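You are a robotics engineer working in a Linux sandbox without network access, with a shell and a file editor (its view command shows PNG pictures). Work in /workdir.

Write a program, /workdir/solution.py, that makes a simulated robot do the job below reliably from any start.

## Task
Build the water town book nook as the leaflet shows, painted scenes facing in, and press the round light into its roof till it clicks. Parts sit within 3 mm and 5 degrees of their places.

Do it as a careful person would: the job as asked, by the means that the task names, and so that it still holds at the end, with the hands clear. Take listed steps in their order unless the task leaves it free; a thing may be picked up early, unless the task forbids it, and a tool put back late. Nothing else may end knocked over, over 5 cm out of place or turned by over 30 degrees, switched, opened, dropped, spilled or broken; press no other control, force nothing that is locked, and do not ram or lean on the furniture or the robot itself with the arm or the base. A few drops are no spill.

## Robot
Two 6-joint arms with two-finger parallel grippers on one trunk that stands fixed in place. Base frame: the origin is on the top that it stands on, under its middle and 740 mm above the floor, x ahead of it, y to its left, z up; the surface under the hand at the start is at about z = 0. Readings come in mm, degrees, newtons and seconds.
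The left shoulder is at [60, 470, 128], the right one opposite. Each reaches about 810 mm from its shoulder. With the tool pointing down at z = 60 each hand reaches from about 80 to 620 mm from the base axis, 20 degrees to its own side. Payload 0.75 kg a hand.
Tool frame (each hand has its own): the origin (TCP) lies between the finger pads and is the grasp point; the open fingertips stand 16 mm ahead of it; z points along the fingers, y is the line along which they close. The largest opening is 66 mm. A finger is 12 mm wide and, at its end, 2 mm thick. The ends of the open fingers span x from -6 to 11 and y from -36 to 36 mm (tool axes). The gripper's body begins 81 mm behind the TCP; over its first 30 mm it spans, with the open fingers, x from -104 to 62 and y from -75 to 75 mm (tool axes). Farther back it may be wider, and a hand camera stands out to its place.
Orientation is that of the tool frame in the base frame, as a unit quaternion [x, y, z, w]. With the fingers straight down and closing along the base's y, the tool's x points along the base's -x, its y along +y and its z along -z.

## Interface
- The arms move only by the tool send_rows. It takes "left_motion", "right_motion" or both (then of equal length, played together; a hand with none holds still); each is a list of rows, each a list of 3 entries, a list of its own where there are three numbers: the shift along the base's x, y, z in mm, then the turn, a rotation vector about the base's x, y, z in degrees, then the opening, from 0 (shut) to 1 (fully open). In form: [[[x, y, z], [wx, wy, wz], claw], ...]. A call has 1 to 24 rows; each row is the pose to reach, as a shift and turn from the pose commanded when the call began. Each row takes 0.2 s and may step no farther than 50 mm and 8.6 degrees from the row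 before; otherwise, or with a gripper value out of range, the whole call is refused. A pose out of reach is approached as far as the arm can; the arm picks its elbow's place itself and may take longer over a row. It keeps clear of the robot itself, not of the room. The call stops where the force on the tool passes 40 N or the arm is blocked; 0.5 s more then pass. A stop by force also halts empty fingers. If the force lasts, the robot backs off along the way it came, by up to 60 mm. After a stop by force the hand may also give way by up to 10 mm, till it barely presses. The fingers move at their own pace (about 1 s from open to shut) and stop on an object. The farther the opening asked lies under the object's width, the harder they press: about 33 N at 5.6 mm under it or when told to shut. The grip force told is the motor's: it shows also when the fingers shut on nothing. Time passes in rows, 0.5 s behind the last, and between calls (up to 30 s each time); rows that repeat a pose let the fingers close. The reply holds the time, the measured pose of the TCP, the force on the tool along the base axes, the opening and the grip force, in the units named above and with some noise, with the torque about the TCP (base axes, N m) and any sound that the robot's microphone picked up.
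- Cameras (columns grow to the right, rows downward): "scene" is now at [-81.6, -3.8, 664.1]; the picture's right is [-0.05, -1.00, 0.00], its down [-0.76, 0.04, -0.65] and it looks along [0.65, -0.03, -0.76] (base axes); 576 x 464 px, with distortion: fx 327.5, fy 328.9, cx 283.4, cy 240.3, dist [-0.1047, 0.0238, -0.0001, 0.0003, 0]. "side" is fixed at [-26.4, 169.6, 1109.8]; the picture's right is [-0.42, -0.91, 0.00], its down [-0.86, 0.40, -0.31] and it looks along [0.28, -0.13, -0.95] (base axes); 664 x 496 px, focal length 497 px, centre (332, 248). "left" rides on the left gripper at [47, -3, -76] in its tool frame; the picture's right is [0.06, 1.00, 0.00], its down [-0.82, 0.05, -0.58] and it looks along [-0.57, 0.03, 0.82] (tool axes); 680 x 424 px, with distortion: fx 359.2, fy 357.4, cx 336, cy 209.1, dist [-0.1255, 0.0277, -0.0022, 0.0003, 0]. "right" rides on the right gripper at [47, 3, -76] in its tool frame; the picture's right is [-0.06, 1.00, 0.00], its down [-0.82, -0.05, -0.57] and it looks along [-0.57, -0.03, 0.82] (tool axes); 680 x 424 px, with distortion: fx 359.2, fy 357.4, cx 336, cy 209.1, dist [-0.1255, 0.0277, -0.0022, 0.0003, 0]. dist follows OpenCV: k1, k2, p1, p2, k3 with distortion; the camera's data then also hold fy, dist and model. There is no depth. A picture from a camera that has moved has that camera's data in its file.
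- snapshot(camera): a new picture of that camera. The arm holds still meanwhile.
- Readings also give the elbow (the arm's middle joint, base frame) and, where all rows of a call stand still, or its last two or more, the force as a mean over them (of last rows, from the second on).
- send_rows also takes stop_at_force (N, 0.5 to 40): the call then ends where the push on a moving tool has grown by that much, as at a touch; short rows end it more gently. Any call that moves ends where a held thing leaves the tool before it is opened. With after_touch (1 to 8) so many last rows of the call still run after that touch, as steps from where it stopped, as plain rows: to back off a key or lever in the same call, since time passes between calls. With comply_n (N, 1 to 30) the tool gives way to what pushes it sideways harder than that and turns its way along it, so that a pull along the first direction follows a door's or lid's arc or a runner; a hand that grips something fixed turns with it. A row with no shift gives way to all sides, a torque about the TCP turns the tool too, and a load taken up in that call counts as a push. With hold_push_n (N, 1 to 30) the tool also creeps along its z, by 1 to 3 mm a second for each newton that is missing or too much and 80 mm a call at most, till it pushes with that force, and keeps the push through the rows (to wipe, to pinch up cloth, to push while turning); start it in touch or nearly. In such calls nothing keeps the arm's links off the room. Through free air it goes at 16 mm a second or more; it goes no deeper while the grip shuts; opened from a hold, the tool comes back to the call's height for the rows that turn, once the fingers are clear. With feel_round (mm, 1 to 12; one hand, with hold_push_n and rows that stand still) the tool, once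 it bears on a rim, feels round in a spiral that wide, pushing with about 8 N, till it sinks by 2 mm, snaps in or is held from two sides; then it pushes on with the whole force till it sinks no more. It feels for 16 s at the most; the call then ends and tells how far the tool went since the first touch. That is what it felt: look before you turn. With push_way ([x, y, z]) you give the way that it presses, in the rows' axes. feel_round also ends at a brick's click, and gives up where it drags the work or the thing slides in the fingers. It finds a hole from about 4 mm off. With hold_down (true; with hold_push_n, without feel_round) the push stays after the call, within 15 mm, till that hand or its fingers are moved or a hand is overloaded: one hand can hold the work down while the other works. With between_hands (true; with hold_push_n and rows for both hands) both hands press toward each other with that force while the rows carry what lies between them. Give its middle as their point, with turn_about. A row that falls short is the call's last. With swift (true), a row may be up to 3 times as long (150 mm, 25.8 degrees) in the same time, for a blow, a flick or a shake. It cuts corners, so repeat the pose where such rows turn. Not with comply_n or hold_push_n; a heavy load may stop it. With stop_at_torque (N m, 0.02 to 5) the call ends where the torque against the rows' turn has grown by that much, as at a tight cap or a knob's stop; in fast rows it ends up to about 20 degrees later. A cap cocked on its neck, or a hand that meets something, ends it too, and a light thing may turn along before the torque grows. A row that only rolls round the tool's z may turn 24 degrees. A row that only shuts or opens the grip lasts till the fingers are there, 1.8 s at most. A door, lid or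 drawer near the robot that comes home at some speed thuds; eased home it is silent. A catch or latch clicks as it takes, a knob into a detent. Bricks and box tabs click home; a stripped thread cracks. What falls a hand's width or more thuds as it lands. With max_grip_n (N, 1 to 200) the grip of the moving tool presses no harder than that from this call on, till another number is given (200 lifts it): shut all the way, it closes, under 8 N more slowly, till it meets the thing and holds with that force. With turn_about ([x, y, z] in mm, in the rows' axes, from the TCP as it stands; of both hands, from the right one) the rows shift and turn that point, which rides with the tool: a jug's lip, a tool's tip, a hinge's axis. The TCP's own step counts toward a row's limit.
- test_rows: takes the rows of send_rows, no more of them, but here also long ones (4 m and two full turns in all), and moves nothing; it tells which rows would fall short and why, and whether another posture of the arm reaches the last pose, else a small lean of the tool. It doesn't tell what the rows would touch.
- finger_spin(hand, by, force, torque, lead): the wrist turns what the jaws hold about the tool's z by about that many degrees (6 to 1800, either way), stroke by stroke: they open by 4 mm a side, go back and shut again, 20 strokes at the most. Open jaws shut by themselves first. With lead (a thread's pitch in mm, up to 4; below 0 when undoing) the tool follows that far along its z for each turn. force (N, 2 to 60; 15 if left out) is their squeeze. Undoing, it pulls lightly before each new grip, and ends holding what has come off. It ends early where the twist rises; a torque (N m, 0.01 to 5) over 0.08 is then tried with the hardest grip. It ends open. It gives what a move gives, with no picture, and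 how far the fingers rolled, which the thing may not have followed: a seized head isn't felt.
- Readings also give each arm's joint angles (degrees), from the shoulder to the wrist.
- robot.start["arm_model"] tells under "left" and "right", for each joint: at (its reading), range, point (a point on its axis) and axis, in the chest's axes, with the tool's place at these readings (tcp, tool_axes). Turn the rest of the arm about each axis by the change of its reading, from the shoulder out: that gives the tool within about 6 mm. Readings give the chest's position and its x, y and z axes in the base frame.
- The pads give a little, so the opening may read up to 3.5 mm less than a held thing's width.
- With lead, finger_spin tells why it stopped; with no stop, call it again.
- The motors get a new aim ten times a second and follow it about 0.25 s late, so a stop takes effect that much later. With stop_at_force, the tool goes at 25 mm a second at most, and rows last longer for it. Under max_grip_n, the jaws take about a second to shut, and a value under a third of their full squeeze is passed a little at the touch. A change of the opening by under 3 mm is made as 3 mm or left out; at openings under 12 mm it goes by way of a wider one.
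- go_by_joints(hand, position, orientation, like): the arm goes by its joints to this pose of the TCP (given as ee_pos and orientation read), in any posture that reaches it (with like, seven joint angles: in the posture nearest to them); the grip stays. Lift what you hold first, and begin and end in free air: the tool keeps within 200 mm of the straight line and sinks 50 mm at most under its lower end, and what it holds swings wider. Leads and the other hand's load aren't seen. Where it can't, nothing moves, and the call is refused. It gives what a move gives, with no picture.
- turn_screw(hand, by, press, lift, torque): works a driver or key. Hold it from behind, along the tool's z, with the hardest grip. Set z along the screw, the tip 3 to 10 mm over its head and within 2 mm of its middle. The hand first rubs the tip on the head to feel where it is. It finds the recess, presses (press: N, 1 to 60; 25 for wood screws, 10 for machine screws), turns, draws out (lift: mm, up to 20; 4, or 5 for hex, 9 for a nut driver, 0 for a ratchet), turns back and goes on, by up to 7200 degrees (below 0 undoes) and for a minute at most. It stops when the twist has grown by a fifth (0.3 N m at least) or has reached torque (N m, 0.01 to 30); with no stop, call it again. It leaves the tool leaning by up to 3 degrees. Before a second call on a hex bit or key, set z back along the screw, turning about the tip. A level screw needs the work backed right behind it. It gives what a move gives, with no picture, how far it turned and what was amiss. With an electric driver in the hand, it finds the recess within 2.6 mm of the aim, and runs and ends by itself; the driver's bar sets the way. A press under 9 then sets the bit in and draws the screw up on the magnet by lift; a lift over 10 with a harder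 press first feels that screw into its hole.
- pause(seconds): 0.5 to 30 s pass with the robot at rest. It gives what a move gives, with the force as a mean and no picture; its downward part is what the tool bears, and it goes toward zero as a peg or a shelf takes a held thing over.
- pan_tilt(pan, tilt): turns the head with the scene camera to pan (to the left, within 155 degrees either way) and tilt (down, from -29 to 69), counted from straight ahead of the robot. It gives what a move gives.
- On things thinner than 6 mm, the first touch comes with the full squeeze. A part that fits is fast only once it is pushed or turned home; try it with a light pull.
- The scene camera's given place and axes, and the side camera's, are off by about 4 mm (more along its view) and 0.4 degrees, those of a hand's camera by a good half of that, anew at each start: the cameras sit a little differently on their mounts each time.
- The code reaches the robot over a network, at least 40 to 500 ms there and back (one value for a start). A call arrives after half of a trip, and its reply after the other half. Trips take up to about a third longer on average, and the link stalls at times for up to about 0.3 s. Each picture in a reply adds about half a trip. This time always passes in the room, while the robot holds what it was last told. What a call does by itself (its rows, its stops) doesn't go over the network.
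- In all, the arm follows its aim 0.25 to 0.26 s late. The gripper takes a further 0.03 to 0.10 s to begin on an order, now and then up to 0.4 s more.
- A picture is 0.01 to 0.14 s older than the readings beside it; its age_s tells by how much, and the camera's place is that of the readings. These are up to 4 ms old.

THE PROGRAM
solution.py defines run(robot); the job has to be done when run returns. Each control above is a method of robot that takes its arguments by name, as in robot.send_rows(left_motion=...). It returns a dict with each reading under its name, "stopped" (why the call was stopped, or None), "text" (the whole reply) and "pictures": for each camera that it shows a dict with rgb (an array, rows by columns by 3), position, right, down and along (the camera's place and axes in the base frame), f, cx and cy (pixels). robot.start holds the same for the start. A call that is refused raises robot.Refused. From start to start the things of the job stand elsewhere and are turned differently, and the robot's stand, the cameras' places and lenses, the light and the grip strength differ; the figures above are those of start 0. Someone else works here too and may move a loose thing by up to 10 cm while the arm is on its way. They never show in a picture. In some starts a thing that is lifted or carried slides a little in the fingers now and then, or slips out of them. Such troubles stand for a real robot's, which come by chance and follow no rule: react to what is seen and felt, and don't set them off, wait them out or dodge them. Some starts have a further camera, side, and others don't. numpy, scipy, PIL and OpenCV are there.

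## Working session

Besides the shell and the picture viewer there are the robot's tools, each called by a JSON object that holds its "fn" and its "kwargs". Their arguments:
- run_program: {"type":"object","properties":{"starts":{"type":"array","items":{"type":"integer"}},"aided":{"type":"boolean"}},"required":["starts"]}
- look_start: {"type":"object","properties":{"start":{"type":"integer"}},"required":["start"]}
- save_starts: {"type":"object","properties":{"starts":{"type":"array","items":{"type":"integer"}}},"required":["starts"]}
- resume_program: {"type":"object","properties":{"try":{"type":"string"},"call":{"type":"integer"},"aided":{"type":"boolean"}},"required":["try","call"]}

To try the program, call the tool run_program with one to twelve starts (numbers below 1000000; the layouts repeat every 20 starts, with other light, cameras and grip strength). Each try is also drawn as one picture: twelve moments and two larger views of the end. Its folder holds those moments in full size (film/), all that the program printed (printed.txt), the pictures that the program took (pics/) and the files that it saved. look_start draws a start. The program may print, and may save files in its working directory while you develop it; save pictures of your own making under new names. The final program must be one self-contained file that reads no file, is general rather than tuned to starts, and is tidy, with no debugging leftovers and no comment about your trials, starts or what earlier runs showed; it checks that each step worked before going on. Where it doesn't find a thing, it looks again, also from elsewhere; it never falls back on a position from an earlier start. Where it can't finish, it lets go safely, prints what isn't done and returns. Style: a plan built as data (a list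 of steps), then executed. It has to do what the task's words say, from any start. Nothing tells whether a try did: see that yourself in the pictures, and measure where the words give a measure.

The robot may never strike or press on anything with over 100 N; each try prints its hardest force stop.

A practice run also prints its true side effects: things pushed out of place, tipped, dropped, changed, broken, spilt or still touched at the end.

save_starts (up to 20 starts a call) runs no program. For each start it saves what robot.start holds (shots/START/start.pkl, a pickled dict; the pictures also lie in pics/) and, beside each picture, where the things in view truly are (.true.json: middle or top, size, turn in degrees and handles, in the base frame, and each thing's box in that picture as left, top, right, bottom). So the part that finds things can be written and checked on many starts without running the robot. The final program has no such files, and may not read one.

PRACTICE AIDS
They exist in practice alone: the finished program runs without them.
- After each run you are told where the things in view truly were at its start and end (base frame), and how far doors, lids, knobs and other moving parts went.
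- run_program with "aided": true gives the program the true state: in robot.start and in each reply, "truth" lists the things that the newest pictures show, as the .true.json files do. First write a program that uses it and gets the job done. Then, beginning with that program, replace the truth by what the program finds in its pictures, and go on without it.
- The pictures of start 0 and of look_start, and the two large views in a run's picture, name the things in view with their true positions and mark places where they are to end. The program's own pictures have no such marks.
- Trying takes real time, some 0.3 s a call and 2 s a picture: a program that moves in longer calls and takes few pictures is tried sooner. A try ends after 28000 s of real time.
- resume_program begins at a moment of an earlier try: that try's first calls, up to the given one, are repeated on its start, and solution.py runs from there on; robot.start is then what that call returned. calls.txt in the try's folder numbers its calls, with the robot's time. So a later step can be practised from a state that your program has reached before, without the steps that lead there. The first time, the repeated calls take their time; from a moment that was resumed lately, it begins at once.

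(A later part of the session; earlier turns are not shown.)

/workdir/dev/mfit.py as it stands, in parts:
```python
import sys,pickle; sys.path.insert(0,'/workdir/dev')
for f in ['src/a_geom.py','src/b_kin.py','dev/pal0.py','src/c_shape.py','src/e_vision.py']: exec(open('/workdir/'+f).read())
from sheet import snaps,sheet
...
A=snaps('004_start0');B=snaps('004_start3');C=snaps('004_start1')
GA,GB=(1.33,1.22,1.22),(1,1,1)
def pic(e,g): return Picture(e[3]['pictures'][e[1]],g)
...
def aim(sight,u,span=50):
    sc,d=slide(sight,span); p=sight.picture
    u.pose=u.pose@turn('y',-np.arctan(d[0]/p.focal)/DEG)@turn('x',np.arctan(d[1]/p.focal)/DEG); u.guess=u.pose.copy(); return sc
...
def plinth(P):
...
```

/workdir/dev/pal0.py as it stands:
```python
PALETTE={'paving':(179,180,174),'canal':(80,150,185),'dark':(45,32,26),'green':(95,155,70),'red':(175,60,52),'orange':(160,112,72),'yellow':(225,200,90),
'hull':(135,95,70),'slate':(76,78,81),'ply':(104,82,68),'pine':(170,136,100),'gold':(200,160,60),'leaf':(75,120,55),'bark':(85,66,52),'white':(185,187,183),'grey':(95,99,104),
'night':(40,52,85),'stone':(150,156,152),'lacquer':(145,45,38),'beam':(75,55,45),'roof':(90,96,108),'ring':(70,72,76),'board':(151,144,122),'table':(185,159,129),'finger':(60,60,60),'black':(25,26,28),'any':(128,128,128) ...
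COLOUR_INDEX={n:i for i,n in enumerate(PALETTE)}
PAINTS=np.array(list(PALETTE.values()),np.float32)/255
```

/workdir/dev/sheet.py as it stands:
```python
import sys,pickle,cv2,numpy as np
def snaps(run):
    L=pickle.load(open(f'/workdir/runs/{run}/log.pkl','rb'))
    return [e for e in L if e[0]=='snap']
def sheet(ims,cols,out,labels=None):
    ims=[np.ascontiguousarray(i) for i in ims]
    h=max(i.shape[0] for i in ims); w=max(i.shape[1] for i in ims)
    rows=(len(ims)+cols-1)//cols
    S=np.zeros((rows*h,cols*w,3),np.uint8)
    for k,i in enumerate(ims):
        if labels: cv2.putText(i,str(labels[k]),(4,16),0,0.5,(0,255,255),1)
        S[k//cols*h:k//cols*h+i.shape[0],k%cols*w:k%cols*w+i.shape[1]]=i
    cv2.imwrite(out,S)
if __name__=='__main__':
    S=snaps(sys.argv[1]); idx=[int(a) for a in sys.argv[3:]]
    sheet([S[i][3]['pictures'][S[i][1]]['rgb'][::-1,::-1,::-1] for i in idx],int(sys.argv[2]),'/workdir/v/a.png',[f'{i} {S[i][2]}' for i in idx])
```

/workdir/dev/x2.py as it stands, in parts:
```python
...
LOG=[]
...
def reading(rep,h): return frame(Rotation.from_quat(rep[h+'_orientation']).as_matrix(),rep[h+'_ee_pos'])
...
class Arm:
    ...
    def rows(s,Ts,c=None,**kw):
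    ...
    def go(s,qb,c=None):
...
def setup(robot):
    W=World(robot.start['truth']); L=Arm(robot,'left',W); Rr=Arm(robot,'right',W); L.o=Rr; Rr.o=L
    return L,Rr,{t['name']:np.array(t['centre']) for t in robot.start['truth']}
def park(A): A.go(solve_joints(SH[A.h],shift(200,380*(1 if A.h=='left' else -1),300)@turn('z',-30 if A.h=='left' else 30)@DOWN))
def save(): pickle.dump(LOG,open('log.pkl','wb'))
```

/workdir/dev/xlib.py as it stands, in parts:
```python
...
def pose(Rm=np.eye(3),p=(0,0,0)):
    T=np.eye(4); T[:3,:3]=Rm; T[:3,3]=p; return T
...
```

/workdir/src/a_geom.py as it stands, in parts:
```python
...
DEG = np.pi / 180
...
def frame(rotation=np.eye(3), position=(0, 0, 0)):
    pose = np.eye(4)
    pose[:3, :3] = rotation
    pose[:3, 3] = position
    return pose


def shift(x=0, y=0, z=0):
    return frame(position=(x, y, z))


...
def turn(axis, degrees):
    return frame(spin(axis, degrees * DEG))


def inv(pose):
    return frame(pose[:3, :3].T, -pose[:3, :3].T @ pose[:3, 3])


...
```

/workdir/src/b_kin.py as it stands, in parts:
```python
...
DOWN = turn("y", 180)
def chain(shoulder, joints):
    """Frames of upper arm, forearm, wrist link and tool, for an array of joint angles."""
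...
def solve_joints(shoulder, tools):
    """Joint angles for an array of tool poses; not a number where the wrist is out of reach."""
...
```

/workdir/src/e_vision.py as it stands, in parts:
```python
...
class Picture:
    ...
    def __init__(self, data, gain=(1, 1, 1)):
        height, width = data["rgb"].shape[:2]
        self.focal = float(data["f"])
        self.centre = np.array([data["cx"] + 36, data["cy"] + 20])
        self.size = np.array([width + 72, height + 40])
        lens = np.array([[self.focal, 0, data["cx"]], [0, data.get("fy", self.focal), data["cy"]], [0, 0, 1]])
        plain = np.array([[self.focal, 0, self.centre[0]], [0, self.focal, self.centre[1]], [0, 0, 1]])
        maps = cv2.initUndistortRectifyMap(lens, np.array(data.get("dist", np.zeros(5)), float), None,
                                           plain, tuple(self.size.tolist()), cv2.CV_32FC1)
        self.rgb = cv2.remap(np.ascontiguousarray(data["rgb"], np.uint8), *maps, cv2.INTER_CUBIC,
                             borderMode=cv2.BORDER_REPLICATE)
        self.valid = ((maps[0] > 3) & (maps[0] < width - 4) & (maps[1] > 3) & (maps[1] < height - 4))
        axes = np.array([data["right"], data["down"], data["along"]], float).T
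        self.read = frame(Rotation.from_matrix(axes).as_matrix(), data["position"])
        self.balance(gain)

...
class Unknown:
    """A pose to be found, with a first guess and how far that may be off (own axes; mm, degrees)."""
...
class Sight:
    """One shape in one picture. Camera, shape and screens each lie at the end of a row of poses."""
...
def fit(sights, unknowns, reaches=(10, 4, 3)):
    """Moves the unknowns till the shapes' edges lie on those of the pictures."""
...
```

View /workdir/v/a.png

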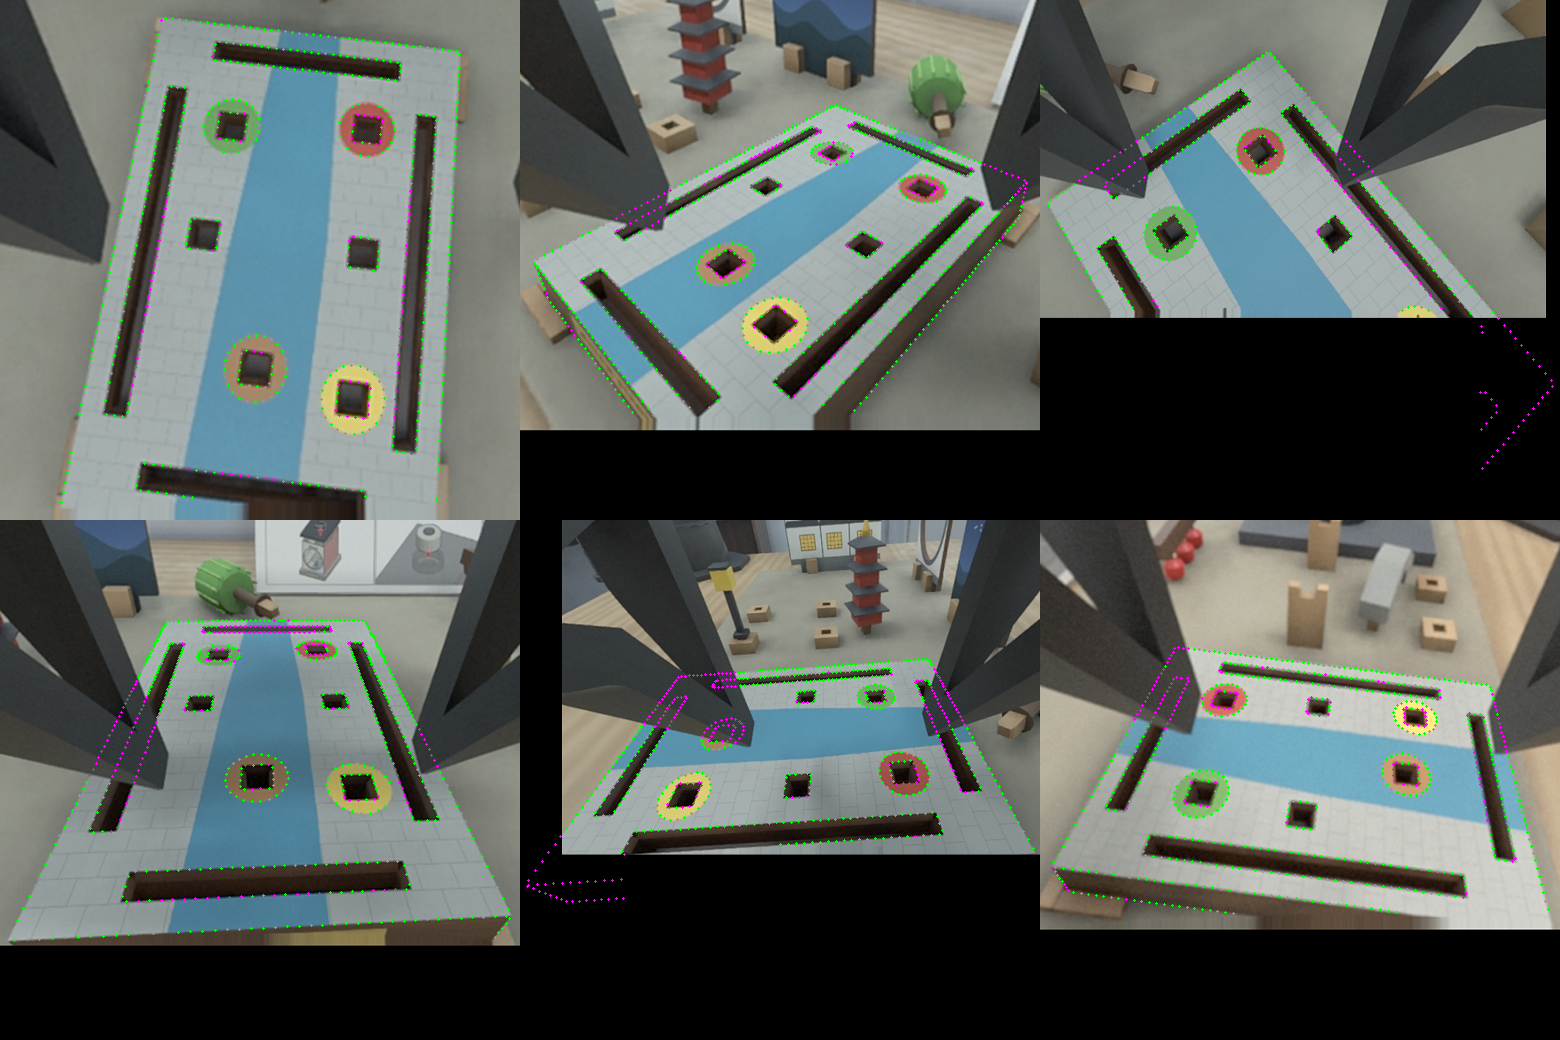

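```bash
cd /workdir; python3 - <<'E'
import re
s=open('src/e_vision.py').read()
s=s.replace("""(maps[1] < height - 4))
""","""(maps[1] < height - 4))
        self.valid[[0, -1]] = self.valid[:, [0, -1]] = False
""")
open('src/e_vision.py','w').write(s)
E
cat >> dev/mfit.py <<'E'
PP=dict(far=78,near=78,sw=8.2,el=38.3,side=50,sl=60.6,gx=47,gy=26,rx=52,ry=-27,ox=-40,oy=4,yx=-46,yy=-31,b1x=4,b1y=30,b2x=4,b2y=-30,hw=11.25,dr=11.1)
SH={'left':np.array([60,470,128.]),'right':np.array([60,-470,128.])}
MOUNT={'right':frame(Rotation.from_rotvec(np.array([-26.85,-28.52,90.22])*DEG).as_matrix(),(46.6,3,-76)),'left':frame(Rotation.from_rotvec(np.array([-28.11,-26.45,83.65])*DEG).as_matrix(),(46.6,-3,-76))}
E
cat > dev/k1.py <<'E'
exec(open('/workdir/dev/mfit.py').read())
T=shift(320,-35,31); sh=plinth(PP)
def table(items,h):
    out=[]
    for e,g in items:
        p=pic(e,g); c=Unknown(p.read,1,1); s=Sight(p,[c],sh,[T]); aim(s,c,60)
        c=Unknown(c.pose,15,3); s=Sight(p,[c],sh,[T]); fit([s],[c],(12,8,4,3))
        Tr=p.read@inv(MOUNT[h]); Tt=c.pose@inv(MOUNT[h])
        qr,qt=solve_joints(SH[h],Tr),solve_joints(SH[h],Tt)
        print(e[2],round(s.match,2),(qr/DEG).round(1),'dq',((qt-qr)/DEG).round(2),'dp',(Tt-Tr)[:3,3].round(1),'dR',(Rotation.from_matrix(Tt[:3,:3]@Tr[:3,:3].T).as_rotvec()/DEG).round(1),'sd',np.sqrt(np.diag(c.spread))[:3].round(2))
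        out.append((qr,qt,Tr,Tt))
    return out
A3=snaps('003_start0')
o=table([(e,GA) for e in A[:9]+[A3[i] for i in (0,1,2,3,4,5,9)]],'right'); print()
o2=table([(e,GB) for e in B[:4]],'left'); print()
o3=table([(e,(1.1,1.1,1.1)) for e in C[8:]],'right')
pickle.dump((o,o2,o3),open('dev/k1.pkl','wb'))
L=pickle.load(open('runs/004_start1/log.pkl','rb'))
M=[e for e in L if e[0]=='move'][-168:]
for j in range(6):
    qc=np.array([solve_joints(SH['right'],e[2]) for e in M[j*28:j*28+28]])/DEG
    qm=np.array([solve_joints(SH['right'],frame(Rotation.from_quat(e[3]['right_orientation']).as_matrix(),e[3]['right_ee_pos'])) for e in M[j*28:j*28+28]])/DEG
    print(j,'cmd',(qc[:,j]-qc[-1,j]).round(2)); print('  got',(qm[:,j]-qc[-1,j]).round(2)); print('  jnt',np.array([e[3]['right_joint angles'][[0,1,3,4,5,6][j]] for e in M[j*28:j*28+28]])); print('  others',(qm-qc)[[0,-1]].round(2).tolist())
E
python3 dev/k1.py
```

```text
plinth 0.86 [ 53.4  42.3  35.1  14.4 113.5  48.2] dq [ 0.17  0.76 -1.16 -0.7   1.92 -0.06] dp [-0.9 -3.5 -0.8] dR [-1.6  0.2  0.5] sd [1.16 0.8  0.19]
plinth 0.8 [ 53.1  18.   81.3   6.5  76.3 -38. ] dq [ 0.06  0.62 -0.76 -0.68  1.58 -0.13] dp [ 0.1 -2.7 -1.5] dR [-1.5  0.3  0.5] sd [0.53 0.31 0.1 ]
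plinth 0.9 [ 73.8  18.8  82.2 -18.3  74.   78. ] dq [ 0.1   0.73 -0.82 -0.78  1.7   0.01] dp [ 1.5 -2.4 -1. ] dR [-1.7 -0.4 -0.3] sd [0.53 0.29 0.15]
plinth 0.74 [ 49.7  29.   62.9   8.8  89.8 -85.4] dq [-0.03  0.72 -1.01 -0.56  1.75 -0.2 ] dp [ 0.3 -3.1 -1.1] dR [-1.4  0.5  0.4] sd [0.4  0.55 0.11]
plinth 0.77 [ 66.   -0.7 115.4 -14.   40.2  29.4] dq [ 0.06  0.71 -0.64 -0.88  1.41  0.18] dp [ 1.9 -1.7 -2.6] dR [-1.6 -0.2 -0.1] sd [0.26 0.34 0.12]
holes 0.78 [45.6 38.1 64.  21.2 80.4 76.2] dq [ 0.19  0.93 -1.5  -0.69  2.1   0.1 ] dp [-1.4 -1.5 -1.3] dR [-1.4  0.6  1. ] sd [0.26 0.29 0.1 ]
holes 0.65 [ 60.3  46.8  47.5   6.4 105.1  16.6] dq [ 0.1   0.78 -1.22 -0.76  1.99 -0.1 ] dp [ 0.2 -3.4  0.4] dR [-1.7  0.1  0.5] sd [0.23 0.22 0.05]
holes 0.73 [ 73.1  23.5  88.8 -19.5  64.2  80.8] dq [ 0.09  0.82 -1.   -0.74  1.8  -0.01] dp [ 1.9 -1.9 -1. ] dR [-1.7 -0.4 -0.2] sd [0.2  0.09 0.05]
holes 0.73 [ 49.9  23.7  87.5  15.2  57.4 -47.3] dq [ 0.04  0.74 -0.94 -0.63  1.66 -0.15] dp [-0.5 -1.6 -2.6] dR [-1.3  0.5  0.8] sd [0.16 0.1  0.05]
plinth 0.84 [ 53.8  41.7  33.5  11.8 113.3  58.3] dq [ 0.19  0.74 -1.12 -0.72  1.88 -0.09] dp [-1.  -3.3 -0.9] dR [-1.6  0.2  0.4] sd [1.38 0.91 0.28]
plinth 0.84 [ 53.8  38.1  46.4  10.9 104.8  53. ] dq [ 0.18  0.82 -1.22 -0.71  1.95 -0.05] dp [-0.7 -2.9 -0.8] dR [-1.6  0.3  0.5] sd [0.87 0.59 0.18]
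plinth 0.88 [ 34.3   6.7 107.4  46.2  62.9   4.9] dq [ 0.24  0.63 -0.83 -0.6   1.6  -0.07] dp [-3.   0.5 -0.7] dR [-0.6  0.7  1.6] sd [0.4  0.68 0.21]
plinth 0.82 [ 83.8   3.4  95.6 -40.1  66.3 175.6] dq [ 0.04  1.08 -1.18 -0.76  1.83 -0.13] dp [ 3.2 -0.2 -0.3] dR [-1.5 -0.8 -0.9] sd [0.83 1.24 0.52]
plinth 0.82 [53.6 11.1 77.  11.3 77.5 90.8] dq [ 0.24  0.88 -1.25 -0.71  1.97  0.05] dp [-0.7 -1.2 -1.6] dR [-1.7  0.4  0.5] sd [1.56 1.39 0.5 ]
plinth 0.77 [ 42.7  30.3  52.1  26.8 104.7  19.5] dq [ 0.05  0.51 -0.57 -0.59  1.54 -0.35] dp [-0.9 -3.6 -1.9] dR [-1.3  0.4  1. ] sd [1.04 1.13 0.36]
holes 0.79 [43.4  8.6 98.7 37.7 62.1 16. ] dq [ 0.24  0.6  -0.78 -0.64  1.57 -0.06] dp [-2.9 -0.3 -1.7] dR [-1.   0.5  1.4] sd [0.48 0.57 0.14]

plinth 0.75 [-60.4  44.8  30.3  -9.2 105.9 -51.9] dq [ 0.85 -3.51  6.71 -2.88 -4.65  0.31] dp [-2.9  0.3  0.7] dR [-2.7  1.9  0.7] sd [1.01 0.71 0.17]
plinth 0.8 [-56.4  25.2  72.5  -8.8  73.3  35.2] dq [ 0.88 -0.88  1.53 -3.12 -2.29 -0.28] dp [-0.4 -2.8  2.2] dR [-3.   1.7  2. ] sd [0.5  0.27 0.1 ]
plinth 0.85 [-76.4  34.3  58.3  18.1  83.8 -77.3] dq [ 0.61 -1.6   3.01 -2.84 -2.58 -0.99] dp [-4.7  1.9 -3.9] dR [-2.   2.5  1. ] sd [0.5  0.25 0.11]
plinth 0.75 [-71.1  11.5 100.5  16.4  44.5 -35.2] dq [ 0.75 -0.92  1.5  -2.5  -1.93 -1.05] dp [-1.6  2.1 -0.7] dR [-2.4  2.3  2.2] sd [0.26 0.36 0.12]

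plinth 0.86 [59.2 26.3 68.8  1.7 86.9 19.2] dq [ 1.78 -0.19  0.32 -2.24 -3.29  1.82] dp [-1.3 12.4 -0.2] dR [ 1.6 -3.5  0.1] sd [0.53 0.54 0.12]
fr0 0.83 [60.8 26.7 68.3  1.5 87.  19.6] dq [ 1.75 -0.2   0.31 -2.13 -3.3   1.77] dp [-1.7 12.5 -0. ] dR [ 1.8 -3.4  0.1] sd [0.54 0.53 0.13]
fr0 0.84 [59.8 26.8 68.1  1.6 86.9 19.5] dq [ 1.8  -0.22  0.37 -2.22 -3.27  1.84] dp [-1.8 12.3 -0.2] dR [ 1.6 -3.5  0.1] sd [0.54 0.53 0.13]
fr0 0.88 [58.2 26.9 68.2  1.6 87.3 19.4] dq [ 1.75 -0.33  0.54 -2.19 -3.38  1.77] dp [-1.3 11.8 -0.2] dR [ 1.6 -3.5  0.1] sd [0.52 0.54 0.12]
fr0 0.87 [59.  26.7 68.5  1.7 86.8 19.5] dq [ 1.77 -0.15  0.25 -2.19 -3.23  1.81] dp [-1.3 12.5 -0.2] dR [ 1.6 -3.5  0.1] sd [0.53 0.53 0.12]
fr1 0.83 [59.3 27.7 68.8  1.6 86.6 19.5] dq [ 1.79 -0.16  0.31 -2.19 -3.3   1.82] dp [-1.5 12.6 -0.6] dR [ 1.6 -3.5  0.2] sd [0.45 0.46 0.1 ]
fr1 0.83 [59.3 27.9 68.3  1.6 86.9 19.5] dq [ 1.77 -0.27  0.44 -2.19 -3.37  1.82] dp [-1.5 12.2 -0.4] dR [ 1.6 -3.5  0.2] sd [0.47 0.47 0.1 ]
fr1 0.87 [59.4 26.2 68.3  1.5 87.1 19.5] dq [ 1.79 -0.23  0.35 -2.22 -3.31  1.84] dp [-1.5 12.4  0.1] dR [ 1.7 -3.5  0.1] sd [0.57 0.57 0.14]
fr1 0.87 [59.4 26.4 68.2  1.5 86.8 19.5] dq [ 1.75 -0.27  0.45 -2.18 -3.36  1.78] dp [-1.4 12.1 -0. ] dR [ 1.7 -3.5  0.1] sd [0.57 0.55 0.14]
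fr2 0.82 [59.4 26.6 69.7  1.4 87.  19.5] dq [ 1.83 -0.21  0.35 -2.19 -3.3   1.89] dp [-1.8 12.5 -0.4] dR [ 1.6 -3.5  0.2] sd [0.45 0.5  0.1 ]
fr2 0.85 [59.4 26.7 68.6  1.4 87.2 19.5] dq [ 1.78 -0.25  0.37 -2.19 -3.32  1.84] dp [-1.5 12.3 -0. ] dR [ 1.7 -3.5  0.1] sd [0.51 0.53 0.12]
fr2 0.88 [59.5 26.9 66.5  1.5 87.4 19.5] dq [ 1.73 -0.29  0.48 -2.17 -3.39  1.78] dp [-1.5 12.1  0. ] dR [ 1.7 -3.4  0.1] sd [0.61 0.59 0.16]
fr2 0.86 [59.4 26.9 67.7  1.5 87.  19.5] dq [ 1.78 -0.24  0.37 -2.17 -3.3   1.8 ] dp [-1.7 12.4  0.1] dR [ 1.7 -3.4  0.1] sd [0.57 0.55 0.13]
fr3 0.83 [59.5 26.9 68.2  3.4 86.9 19.6] dq [ 1.8  -0.2   0.34 -2.2  -3.32  1.81] dp [-1.7 12.4 -0.4] dR [ 1.6 -3.5  0.1] sd [0.56 0.53 0.13]
fr3 0.85 [59.5 26.8 68.3  1.7 87.  19.5] dq [ 1.79 -0.16  0.3  -2.2  -3.28  1.82] dp [-1.5 12.5 -0.4] dR [ 1.6 -3.5  0.1] sd [0.53 0.53 0.12]
fr3 0.9 [59.4 26.9 68.  -0.7 87.1 19.5] dq [ 1.78 -0.26  0.47 -2.17 -3.35  1.85] dp [-1.6 12.4 -0.1] dR [ 1.7 -3.5  0.2] sd [0.52 0.53 0.13]
fr3 0.86 [59.5 26.9 68.2  1.3 86.9 19.5] dq [ 1.8  -0.19  0.31 -2.22 -3.25  1.84] dp [-1.6 12.5 -0.1] dR [ 1.6 -3.5  0.1] sd [0.53 0.53 0.12]
fr4 0.84 [59.5 26.9 68.2  1.5 89.4 19.6] dq [ 1.79 -0.23  0.41 -2.17 -3.33  1.82] dp [-1.5 12.2 -0.8] dR [ 1.6 -3.5  0.1] sd [0.47 0.53 0.1 ]
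fr4 0.84 [59.5 27.  68.1  1.4 87.5 19.6] dq [ 1.79 -0.25  0.43 -2.19 -3.33  1.82] dp [-1.6 12.2 -0.3] dR [ 1.6 -3.5  0.1] sd [0.51 0.53 0.12]
fr4 0.86 [59.5 26.9 68.3  1.4 84.6 19.5] dq [ 1.77 -0.23  0.38 -2.22 -3.33  1.82] dp [-1.6 12.4  0.3] dR [ 1.7 -3.4  0.1] sd [0.53 0.51 0.15]
fr4 0.84 [59.5 26.9 68.5  1.5 86.9 19.6] dq [ 1.75 -0.19  0.31 -2.2  -3.29  1.79] dp [-1.3 12.4 -0.2] dR [ 1.6 -3.5  0.1] sd [0.52 0.52 0.12]
fr5 0.86 [59.5 26.9 68.3  1.3 87.  21.5] dq [ 1.78 -0.2   0.31 -2.22 -3.25  1.82] dp [-1.4 12.3 -0.1] dR [ 1.6 -3.5  0.1] sd [0.53 0.52 0.12]
fr5 0.86 [59.6 26.9 68.3  1.3 87.  20.1] dq [ 1.74 -0.2   0.33 -2.17 -3.27  1.78] dp [-1.3 12.3 -0.1] dR [ 1.6 -3.4  0.2] sd [0.53 0.52 0.12]
fr5 0.84 [59.5 26.9 68.3  1.5 87.1 17.4] dq [ 1.77 -0.2   0.35 -2.17 -3.33  1.81] dp [-1.5 12.5 -0.3] dR [ 1.7 -3.5  0.1] sd [0.51 0.53 0.12]
fr5 0.84 [59.5 26.9 68.2  1.5 87.  19.2] dq [ 1.79 -0.22  0.36 -2.22 -3.3   1.83] dp [-1.6 12.4 -0.2] dR [ 1.6 -3.5  0.1] sd [0.53 0.53 0.12]
0 cmd [ 0.2  0.4  0.6  0.8  1.   1.2  1.4  1.6  1.4  1.2  1.   0.8  0.6  0.4  0.2  0.  -0.2 -0.4 -0.6 -0.8 -1.  -1.2 -1.4 -1.6 -1.2 -0.8 -0.4  0. ]
  got [-0.59 -0.41 -0.12  0.12  0.38  0.56  0.68  0.9   0.91  0.92  0.89  0.81  0.59  0.27  0.17 -0.1  -0.2  -0.46 -0.63 -0.59 -1.17 -1.24 -1.41 -1.67 -1.69 -1.58 -1.16 -0.97]
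  jnt [59.2 59.4 59.6 59.9 60.2 60.3 60.4 60.7 60.7 60.7 60.7 60.6 60.4 60.1 60.  59.7 59.6 59.3 59.2 59.1 58.6 58.5 58.4 58.1 58.1 58.2 58.6 58.8]
  others [[-0.79, -0.99, 1.11, 1.01, -0.12, -0.43], [-0.97, -0.51, 0.61, 1.08, -0.01, -0.45]]
1 cmd [ 0.2  0.4  0.6  0.8  1.   1.2  1.4  1.6  1.4  1.2  1.   0.8  0.6  0.4  0.2  0.  -0.2 -0.4 -0.6 -0.8 -1.  -1.2 -1.4 -1.6 -1.2 -0.8 -0.4  0. ]
  got [-0.52 -0.55 -0.53 -0.19 -0.1  -0.11  0.15  0.47  0.55  0.59  0.67  0.61  0.62  0.52  0.49  0.44  0.42  0.23  0.22 -0.07 -0.28 -0.54 -1.12 -1.13 -1.06 -1.12 -1.19 -0.98]
  jnt [27.1 27.1 27.1 27.5 27.5 27.5 27.8 28.1 28.2 28.2 28.2 28.2 28.2 28.2 28.2 28.1 28.  27.8 27.8 27.6 27.3 27.  26.5 26.5 26.5 26.5 26.5 26.6]
  others [[-0.74, -0.72, 0.64, 0.83, 0.02, -0.43], [-0.49, -0.98, 0.56, 0.83, -0.17, -0.31]]
2 cmd [ 0.2  0.4  0.6  0.8  1.   1.2  1.4  1.6  1.4  1.2  1.   0.8  0.6  0.4  0.2  0.  -0.2 -0.4 -0.6 -0.8 -1.  -1.2 -1.4 -1.6 -1.2 -0.8 -0.4  0. ]
  got [ 0.69  0.64  0.63  0.99  1.14  1.46  1.88  1.97  2.    1.93  1.72  1.33  1.1   1.13  0.84  0.89  0.59  0.21  0.15 -0.05 -0.11 -0.53 -0.66 -1.18 -1.04 -0.64 -0.48  0.09]
  jnt [67.7 67.8 67.8 68.3 68.4 68.7 69.2 69.2 69.2 69.2 69.  68.6 68.5 68.4 68.1 68.1 67.8 67.5 67.5 67.2 67.2 66.8 66.5 66.  66.1 66.5 66.8 67.2]
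  others [[-0.5, -0.9, 0.49, 0.96, -0.04, -0.33], [-0.41, -0.52, 0.09, 0.81, -0.01, -0.34]]
3 cmd [ 0.3  0.6  0.9  1.2  1.5  1.8  2.1  2.4  2.1  1.8  1.5  1.2  0.9  0.6  0.3  0.  -0.3 -0.6 -0.9 -1.2 -1.5 -1.8 -2.1 -2.4 -1.8 -1.2 -0.6  0. ]
  got [ 1.21  1.19  1.52  1.75  2.41  2.48  2.72  2.88  2.88  2.88  2.56  2.24  2.07  1.57  1.32  1.    0.73  0.47  0.12 -0.31 -0.56 -0.8  -1.05 -1.37 -1.19 -0.62 -0.04  0.6 ]
  jnt [ 1.9  1.9  2.2  2.5  3.1  3.1  3.5  3.5  3.5  3.5  3.3  3.   2.7  2.4  2.   1.7  1.5  1.2  0.7  0.4  0.1 -0.2 -0.4 -0.7 -0.5  0.1  0.7  1.3]
  others [[-0.46, -0.48, 0.06, 0.91, 0.11, -0.3], [-0.41, -0.37, 0.39, 0.6, 0.01, -0.33]]
4 cmd [ 0.3  0.6  0.9  1.2  1.5  1.8  2.1  2.4  2.1  1.8  1.5  1.2  0.9  0.6  0.3  0.  -0.3 -0.6 -0.9 -1.2 -1.5 -1.8 -2.1 -2.4 -1.8 -1.2 -0.6  0. ]
  got [ 0.06  0.47  1.23  1.02  1.22  1.65  2.43  2.45  2.1   2.19  2.03  1.33  1.21  1.29  0.43  0.46 -0.21 -0.2  -1.07 -1.08 -1.17 -1.81 -1.79 -2.29 -2.05 -1.17 -0.95  0.05]
  jnt [87.2 87.5 88.3 88.2 88.3 88.7 89.3 89.6 89.2 89.3 89.2 88.4 88.5 88.3 87.6 87.6 87.  87.  86.  86.  85.9 85.3 85.3 84.8 85.  85.9 86.1 87.1]
  others [[-0.44, -0.4, 0.46, 0.67, -0.24, -0.37], [-0.36, -0.44, 0.68, 0.82, 0.05, -0.3]]
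5 cmd [ 0.3  0.6  0.9  1.2  1.5  1.8  2.1  2.4  2.1  1.8  1.5  1.2  0.9  0.6  0.3  0.  -0.3 -0.6 -0.9 -1.2 -1.5 -1.8 -2.1 -2.4 -1.8 -1.2 -0.6  0. ]
  got [-0.3  -0.08  0.3   0.53  0.81  0.92  1.13  1.6   1.64  1.58  1.37  1.1   0.88  0.68  0.13  0.14 -0.62 -0.55 -0.83 -1.27 -1.59 -1.8  -2.52 -2.5  -2.5  -2.15 -1.42 -0.63]
  jnt [19.3 19.6 19.9 20.2 20.5 20.5 20.8 21.3 21.3 21.3 21.1 20.8 20.6 20.4 19.9 19.9 19.1 19.1 18.9 18.4 18.2 17.9 17.2 17.2 17.2 17.6 18.3 19. ]
  others [[-0.36, -0.44, 0.68, 0.82, 0.05, -0.6], [-0.34, -0.39, 0.48, 0.83, 0.06, -0.63]]
```

```bash
cd /workdir
cat src/a_geom.py src/b_kin.py dev/x2.py > solution.py; cat >> solution.py <<'E'
def run(robot):
    L,Rr,P=setup(robot)
    k=int(P['red pagoda'][0])
    A=Rr if k in(375,392) else L
    park(A.o)
    h=A.h
    T=shift(330,-35,140)@turn('z',20 if h=='right' else -40)@turn('y',-15)@DOWN
    A.go(solve_joints(SH[h],T))
    q0=A.q
    def pause(t):
        rep=robot.pause(seconds=t); LOG.append(('pause',h,A.T.copy(),{k:v for k,v in rep.items() if k not in('pictures','truth')}))
    for i in range(6): pause(0.5)
    pause(5);pause(5)
    if k in(375,408):
        for j in range(6):
            for d in (1.5,1.6,1.7,2.0,0,-0.1,-0.2,-0.5):
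                q=q0.copy(); q[j]+=d*DEG
                A.rows([chain(SH[h],q)[3]])
                for i in range(3): pause(0.5)
    else:
        for j in range(6):
            for d in list(np.arange(0,1.6,0.08))+list(np.arange(1.6,-0.4,-0.08)):
                q=q0.copy(); q[j]+=d*DEG
                A.rows([chain(SH[h],q)[3]]*2)
    save()
E
```

```text
(no output)
```

{"fn": "run_program", "kwargs": {"starts": [0,1], "aided": true}}

```text
start 0: the program ran to its end; ended at 213 s after 202 calls; force stops 0; side effects: none; picture: runs/005_start0/film.png
truly, at the start (base frame, mm): red pagoda middle [375.0, 115.0, 59.0], turned -77.0 degrees; willow tree middle [468.0, -12.0, 27.0], turned 126.0 degrees; lamp post middle [255.0, 100.0, 48.0], turned -90.0 degrees; canal boat middle [171.0, 178.0, 19.0], turned -112.0 degrees; arched bridge middle [189.0, -173.0, 28.0], turned -34.0 degrees; night sky panel middle [475.0, 100.0, 91.0], turned -90.0 degrees; moon gate panel middle [475.0, 250.0, 91.0], turned -90.0 degrees; green side wall middle [350.0, 350.0, 91.0], turned -90.0 degrees; red side wall middle [360.0, -420.0, 91.0], turned 90.0 degrees; lantern beam middle [450.0, -207.0, 31.0], turned 10.0 degrees; nook roof middle [330.0, -325.0, 23.0], turned -90.0 degrees; round light middle [355.0, 397.0, 19.0], turned -25.0 degrees; nook plinth middle [320.0, -35.0, 20.0], turned -90.0 degrees; nook kit board middle [360.0, -35.0, 28.0], turned -90.0 degrees; book nook leaflet middle [625.0, -235.0, 133.0], turned -90.0 degrees
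truly, at the end (base frame, mm): red pagoda middle [375.0, 115.0, 59.0], turned -77.0 degrees; willow tree middle [468.0, -12.0, 27.0], turned 126.0 degrees; lamp post middle [255.0, 100.0, 48.0], turned -90.0 degrees; canal boat middle [171.0, 178.0, 19.0], turned -112.0 degrees; arched bridge middle [189.0, -173.0, 28.0], turned -34.0 degrees; night sky panel middle [475.0, 100.0, 91.0], turned -90.0 degrees; moon gate panel middle [475.0, 250.0, 91.0], turned -90.0 degrees; green side wall middle [350.0, 350.0, 91.0], turned -90.0 degrees; red side wall middle [360.0, -420.0, 91.0], turned 90.0 degrees; lantern beam middle [450.0, -207.0, 31.0], turned 10.0 degrees; nook roof middle [330.0, -325.0, 23.0], turned -90.0 degrees; round light middle [355.0, 397.0, 19.0], turned -25.0 degrees; nook plinth middle [320.0, -35.0, 20.0], turned -90.0 degrees; nook kit board middle [360.0, -35.0, 28.0], turned -90.0 degrees; book nook leaflet middle [625.0, -235.0, 133.0], turned -90.0 degrees

start 1: the program ran to its end; ended at 299 s after 280 calls; force stops 0; side effects: none; picture: runs/005_start1/film.png
truly, at the start (base frame, mm): red pagoda middle [392.0, 271.0, 59.0], turned -80.0 degrees; willow tree middle [613.0, 444.0, 18.0], turned 24.0 degrees; lamp post middle [255.0, 100.0, 48.0], turned -90.0 degrees; canal boat middle [200.0, 322.0, 19.0], turned -156.0 degrees; arched bridge middle [227.0, -195.0, 28.0], turned -174.0 degrees; night sky panel middle [475.0, 100.0, 91.0], turned -90.0 degrees; moon gate panel middle [475.0, 250.0, 91.0], turned -90.0 degrees; green side wall middle [350.0, 350.0, 91.0], turned -90.0 degrees; red side wall middle [360.0, -420.0, 91.0], turned 90.0 degrees; lantern beam middle [463.0, -193.0, 31.0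], turned -145.0 degrees; nook roof middle [330.0, -325.0, 23.0], turned -90.0 degrees; round light middle [319.0, 294.0, 22.0], turned 174.0 degrees; nook plinth middle [320.0, -35.0, 20.0], turned -90.0 degrees; nook kit board middle [360.0, -35.0, 28.0], turned -90.0 degrees; book nook leaflet middle [625.0, -235.0, 133.0], turned -90.0 degrees
truly, at the end (base frame, mm): red pagoda middle [392.0, 271.0, 59.0], turned -80.0 degrees; willow tree middle [613.0, 444.0, 18.0], turned 24.0 degrees; lamp post middle [255.0, 100.0, 48.0], turned -90.0 degrees; canal boat middle [200.0, 322.0, 19.0], turned -156.0 degrees; arched bridge middle [227.0, -195.0, 28.0], turned -174.0 degrees; night sky panel middle [475.0, 100.0, 91.0], turned -90.0 degrees; moon gate panel middle [475.0, 250.0, 91.0], turned -90.0 degrees; green side wall middle [350.0, 350.0, 91.0], turned -90.0 degrees; red side wall middle [360.0, -420.0, 91.0], turned 90.0 degrees; lantern beam middle [463.0, -193.0, 31.0], turned -145.0 degrees; nook roof middle [330.0, -325.0, 23.0], turned -90.0 degrees; round light middle [319.0, 294.0, 22.0], turned 174.0 degrees; nook plinth middle [320.0, -35.0, 20.0], turned -90.0 degrees; nook kit board middle [360.0, -35.0, 28.0], turned -90.0 degrees; book nook leaflet middle [625.0, -235.0, 133.0], turned -90.0 degrees
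```

```bash
cd /workdir; cat > dev/k2.py <<'E'
for f in ['src/a_geom.py','src/b_kin.py','dev/x2.py']: exec(open('/workdir/'+f).read())
import matplotlib
E
python3 -c "import matplotlib" ; cat > dev/k2.py <<'E'
for f in ['src/a_geom.py','src/b_kin.py','dev/x2.py']: exec(open('/workdir/'+f).read())
np.set_printoptions(suppress=True,linewidth=220,precision=2)
def qq(M):
    return np.array([solve_joints(SH[e[1]],e[2]) for e in M])/DEG, np.array([solve_joints(SH[e[1]],reading(e[3],e[1])) for e in M])/DEG
L=pickle.load(open('runs/005_start0/log.pkl','rb'))
M=L[-192-9:-192]; qc,qm=qq(M)
for a,e in zip(qm-qc,M): print(a,e[3]['right_ee_pos'],e[3]['clock'],e[3]['right_wrist_force'])
M=L[-192:]; qc,qm=qq(M); q0=qc[-1].copy(); q0[5]+=.5
for j in range(6):
    print(j,' | '.join(f'{qc[j*32+i*4,j]-q0[j]:.1f}:'+' '.join(f'{x:.2f}' for x in qm[j*32+i*4:j*32+i*4+4,j]-q0[j]) for i in range(8)))
L=pickle.load(open('runs/005_start1/log.pkl','rb'))
M=L[-270:]; qc,qm=qq(M)
for j in range(6):
    print(j,(qm-qc[j*45])[j*45:j*45+45,j])
E
python3 dev/k2.py
```

```text
[-0.22 -0.07  0.3   0.49  0.03 -0.18] [329.6, -36.5, 138.6] 4.4 [4.3, 6.5, 1.0]
[-0.22 -0.09  0.34  0.49 -0.   -0.18] [329.6, -36.6, 138.5] 5.4 [3.6, 6.2, 2.1]
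[-0.19 -0.05  0.29  0.41  0.1  -0.13] [329.5, -36.7, 138.4] 6.5 [3.0, 6.2, 1.5]
[-0.18 -0.08  0.34  0.41  0.09 -0.12] [329.4, -36.8, 138.4] 7.6 [3.3, 5.8, 0.6]
[-0.17 -0.08  0.37  0.41  0.07 -0.11] [329.3, -36.8, 138.3] 8.6 [1.8, 5.4, 1.4]
[-0.17 -0.11  0.41  0.4   0.05 -0.1 ] [329.2, -36.9, 138.3] 9.7 [3.0, 5.4, 0.2]
[-0.17 -0.11  0.44  0.42  0.02 -0.22] [329.2, -36.9, 138.2] 10.8 [2.1, 5.0, 1.7]
[-0.15 -0.21  0.58  0.41 -0.03 -0.18] [328.8, -37.2, 138.2] 16.4 [1.9, 4.0, -0.5]
[-0.11 -0.2   0.57  0.33  0.08 -0.13] [328.6, -37.4, 138.2] 22.0 [0.8, 2.2, -0.1]
0 1.5:1.38 1.38 1.38 1.39 | 1.6:1.39 1.39 1.39 1.39 | 1.7:1.36 1.37 1.37 1.38 | 2.0:1.48 1.54 1.55 1.55 | 0.0:0.18 0.15 0.13 0.13 | -0.1:0.13 0.11 0.08 0.08 | -0.2:0.05 0.04 0.02 0.02 | -0.5:-0.32 -0.32 -0.34 -0.38
1 1.5:0.36 0.51 0.51 0.51 | 1.6:0.69 0.68 0.70 0.72 | 1.7:0.79 0.77 0.76 0.79 | 2.0:1.05 1.09 1.12 1.14 | 0.0:0.73 0.63 0.60 0.59 | -0.1:0.60 0.60 0.54 0.53 | -0.2:0.58 0.49 0.47 0.49 | -0.5:0.13 0.07 0.08 -0.01
2 1.5:1.97 2.02 2.08 2.08 | 1.6:2.12 2.01 1.97 1.96 | 1.7:1.97 1.97 2.02 2.02 | 2.0:2.47 2.53 2.59 2.41 | 0.0:1.33 1.03 0.96 0.91 | -0.1:0.95 0.91 0.86 0.85 | -0.2:0.93 0.84 0.78 0.81 | -0.5:0.50 0.48 0.43 0.36
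3 1.5:1.56 1.73 1.73 1.73 | 1.6:1.80 1.80 1.73 1.83 | 1.7:1.83 1.82 1.82 1.82 | 2.0:2.41 2.49 2.41 2.41 | 0.0:0.52 0.52 0.52 0.52 | -0.1:0.52 0.52 0.52 0.52 | -0.2:0.52 0.52 0.52 0.52 | -0.5:0.25 0.25 0.25 0.26
4 1.5:0.83 0.90 0.89 0.87 | 1.6:0.87 0.86 0.86 0.83 | 1.7:0.83 0.82 0.95 0.95 | 2.0:1.25 1.25 1.23 1.23 | 0.0:-0.29 -0.37 -0.33 -0.33 | -0.1:-0.32 -0.44 -0.42 -0.41 | -0.2:-0.30 -0.27 -0.41 -0.39 | -0.5:-0.97 -0.99 -1.00 -1.00
5 1.5:1.05 1.05 1.08 1.07 | 1.6:1.07 1.07 1.07 1.08 | 1.7:1.09 1.07 1.07 1.07 | 2.0:1.32 1.32 1.32 1.33 | -0.0:0.16 0.16 0.16 0.16 | -0.1:0.06 0.05 0.05 0.05 | -0.2:0.05 0.06 0.06 0.10 | -0.5:-0.65 -0.59 -0.59 -0.59
0 [-0.37 -0.37 -0.35 -0.34 -0.3  -0.18 -0.11  0.01  0.02  0.04  0.17  0.37  0.39  0.45  0.59  0.8   0.82  0.92  0.97  1.04  1.04  1.06  1.08  1.08  1.03  1.05  1.06  1.05  1.05  1.01  1.01  1.03  0.85  0.84  0.62  0.61
  0.45  0.43  0.38  0.27  0.25  0.15  0.03 -0.13 -0.14]
1 [-0.53 -0.55 -0.53 -0.49 -0.51 -0.49 -0.49 -0.5  -0.42 -0.39 -0.39 -0.21 -0.2  -0.17 -0.17 -0.    0.03  0.04  0.04  0.45  0.47  0.5   0.46  0.49  0.51  0.48  0.52  0.52  0.51  0.49  0.49  0.47  0.48  0.49  0.44  0.45
  0.45  0.4   0.39  0.38  0.39  0.26  0.15  0.14  0.12]
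2 [0.74 0.77 0.89 0.93 1.34 1.37 1.33 1.33 1.32 1.41 1.69 1.78 1.99 2.25 2.36 2.37 2.36 2.36 2.35 2.46 2.74 2.77 2.76 2.76 2.71 2.71 2.36 2.39 2.25 2.27 2.15 2.08 1.95 1.87 1.8  1.76 1.59 1.38 1.2  1.07 1.25 1.23 1.25
 1.18 1.16]
3 [0.41 0.38 0.6  0.68 0.6  0.68 0.68 1.08 1.08 1.08 1.08 1.29 1.29 1.22 1.22 1.74 1.81 1.81 1.8  1.81 2.17 2.17 2.12 2.12 2.12 2.12 1.91 1.88 1.88 1.89 1.33 1.33 1.33 1.33 1.04 1.04 1.15 1.12 1.13 0.46 0.46 0.54 0.54
 0.32 0.31]
4 [-0.43 -0.42 -0.53 -0.13 -0.12 -0.11 -0.11 -0.09  0.14  0.17  0.15  0.39  0.36  0.43  0.43  0.57  0.57  0.92  1.08  1.09  1.07  1.07  1.07  1.07  1.06  1.08  1.17  1.21  0.55  0.33  0.34  0.34  0.35  0.35  0.37  0.59
 -0.44 -0.22 -0.24 -0.25 -0.25 -0.15  0.05 -0.63 -0.63]
5 [-0.48 -0.49 -0.49 -0.5  -0.28 -0.3  -0.3  -0.21 -0.21 -0.21 -0.21 -0.1  -0.13 -0.13  0.41  0.38  0.65  0.65  0.57  0.58  0.58  0.57  0.7   0.7   0.7   0.7   0.7   0.76  0.75  0.77  0.61  0.38  0.38  0.38  0.38  0.24
  0.16  0.17  0.29  0.29  0.3   0.21 -0.25 -0.25 -0.25]Traceback (most recent call last):
  File "<string>", line 1, in <module>
    import matplotlib
ModuleNotFoundError: No module named 'matplotlib'
```

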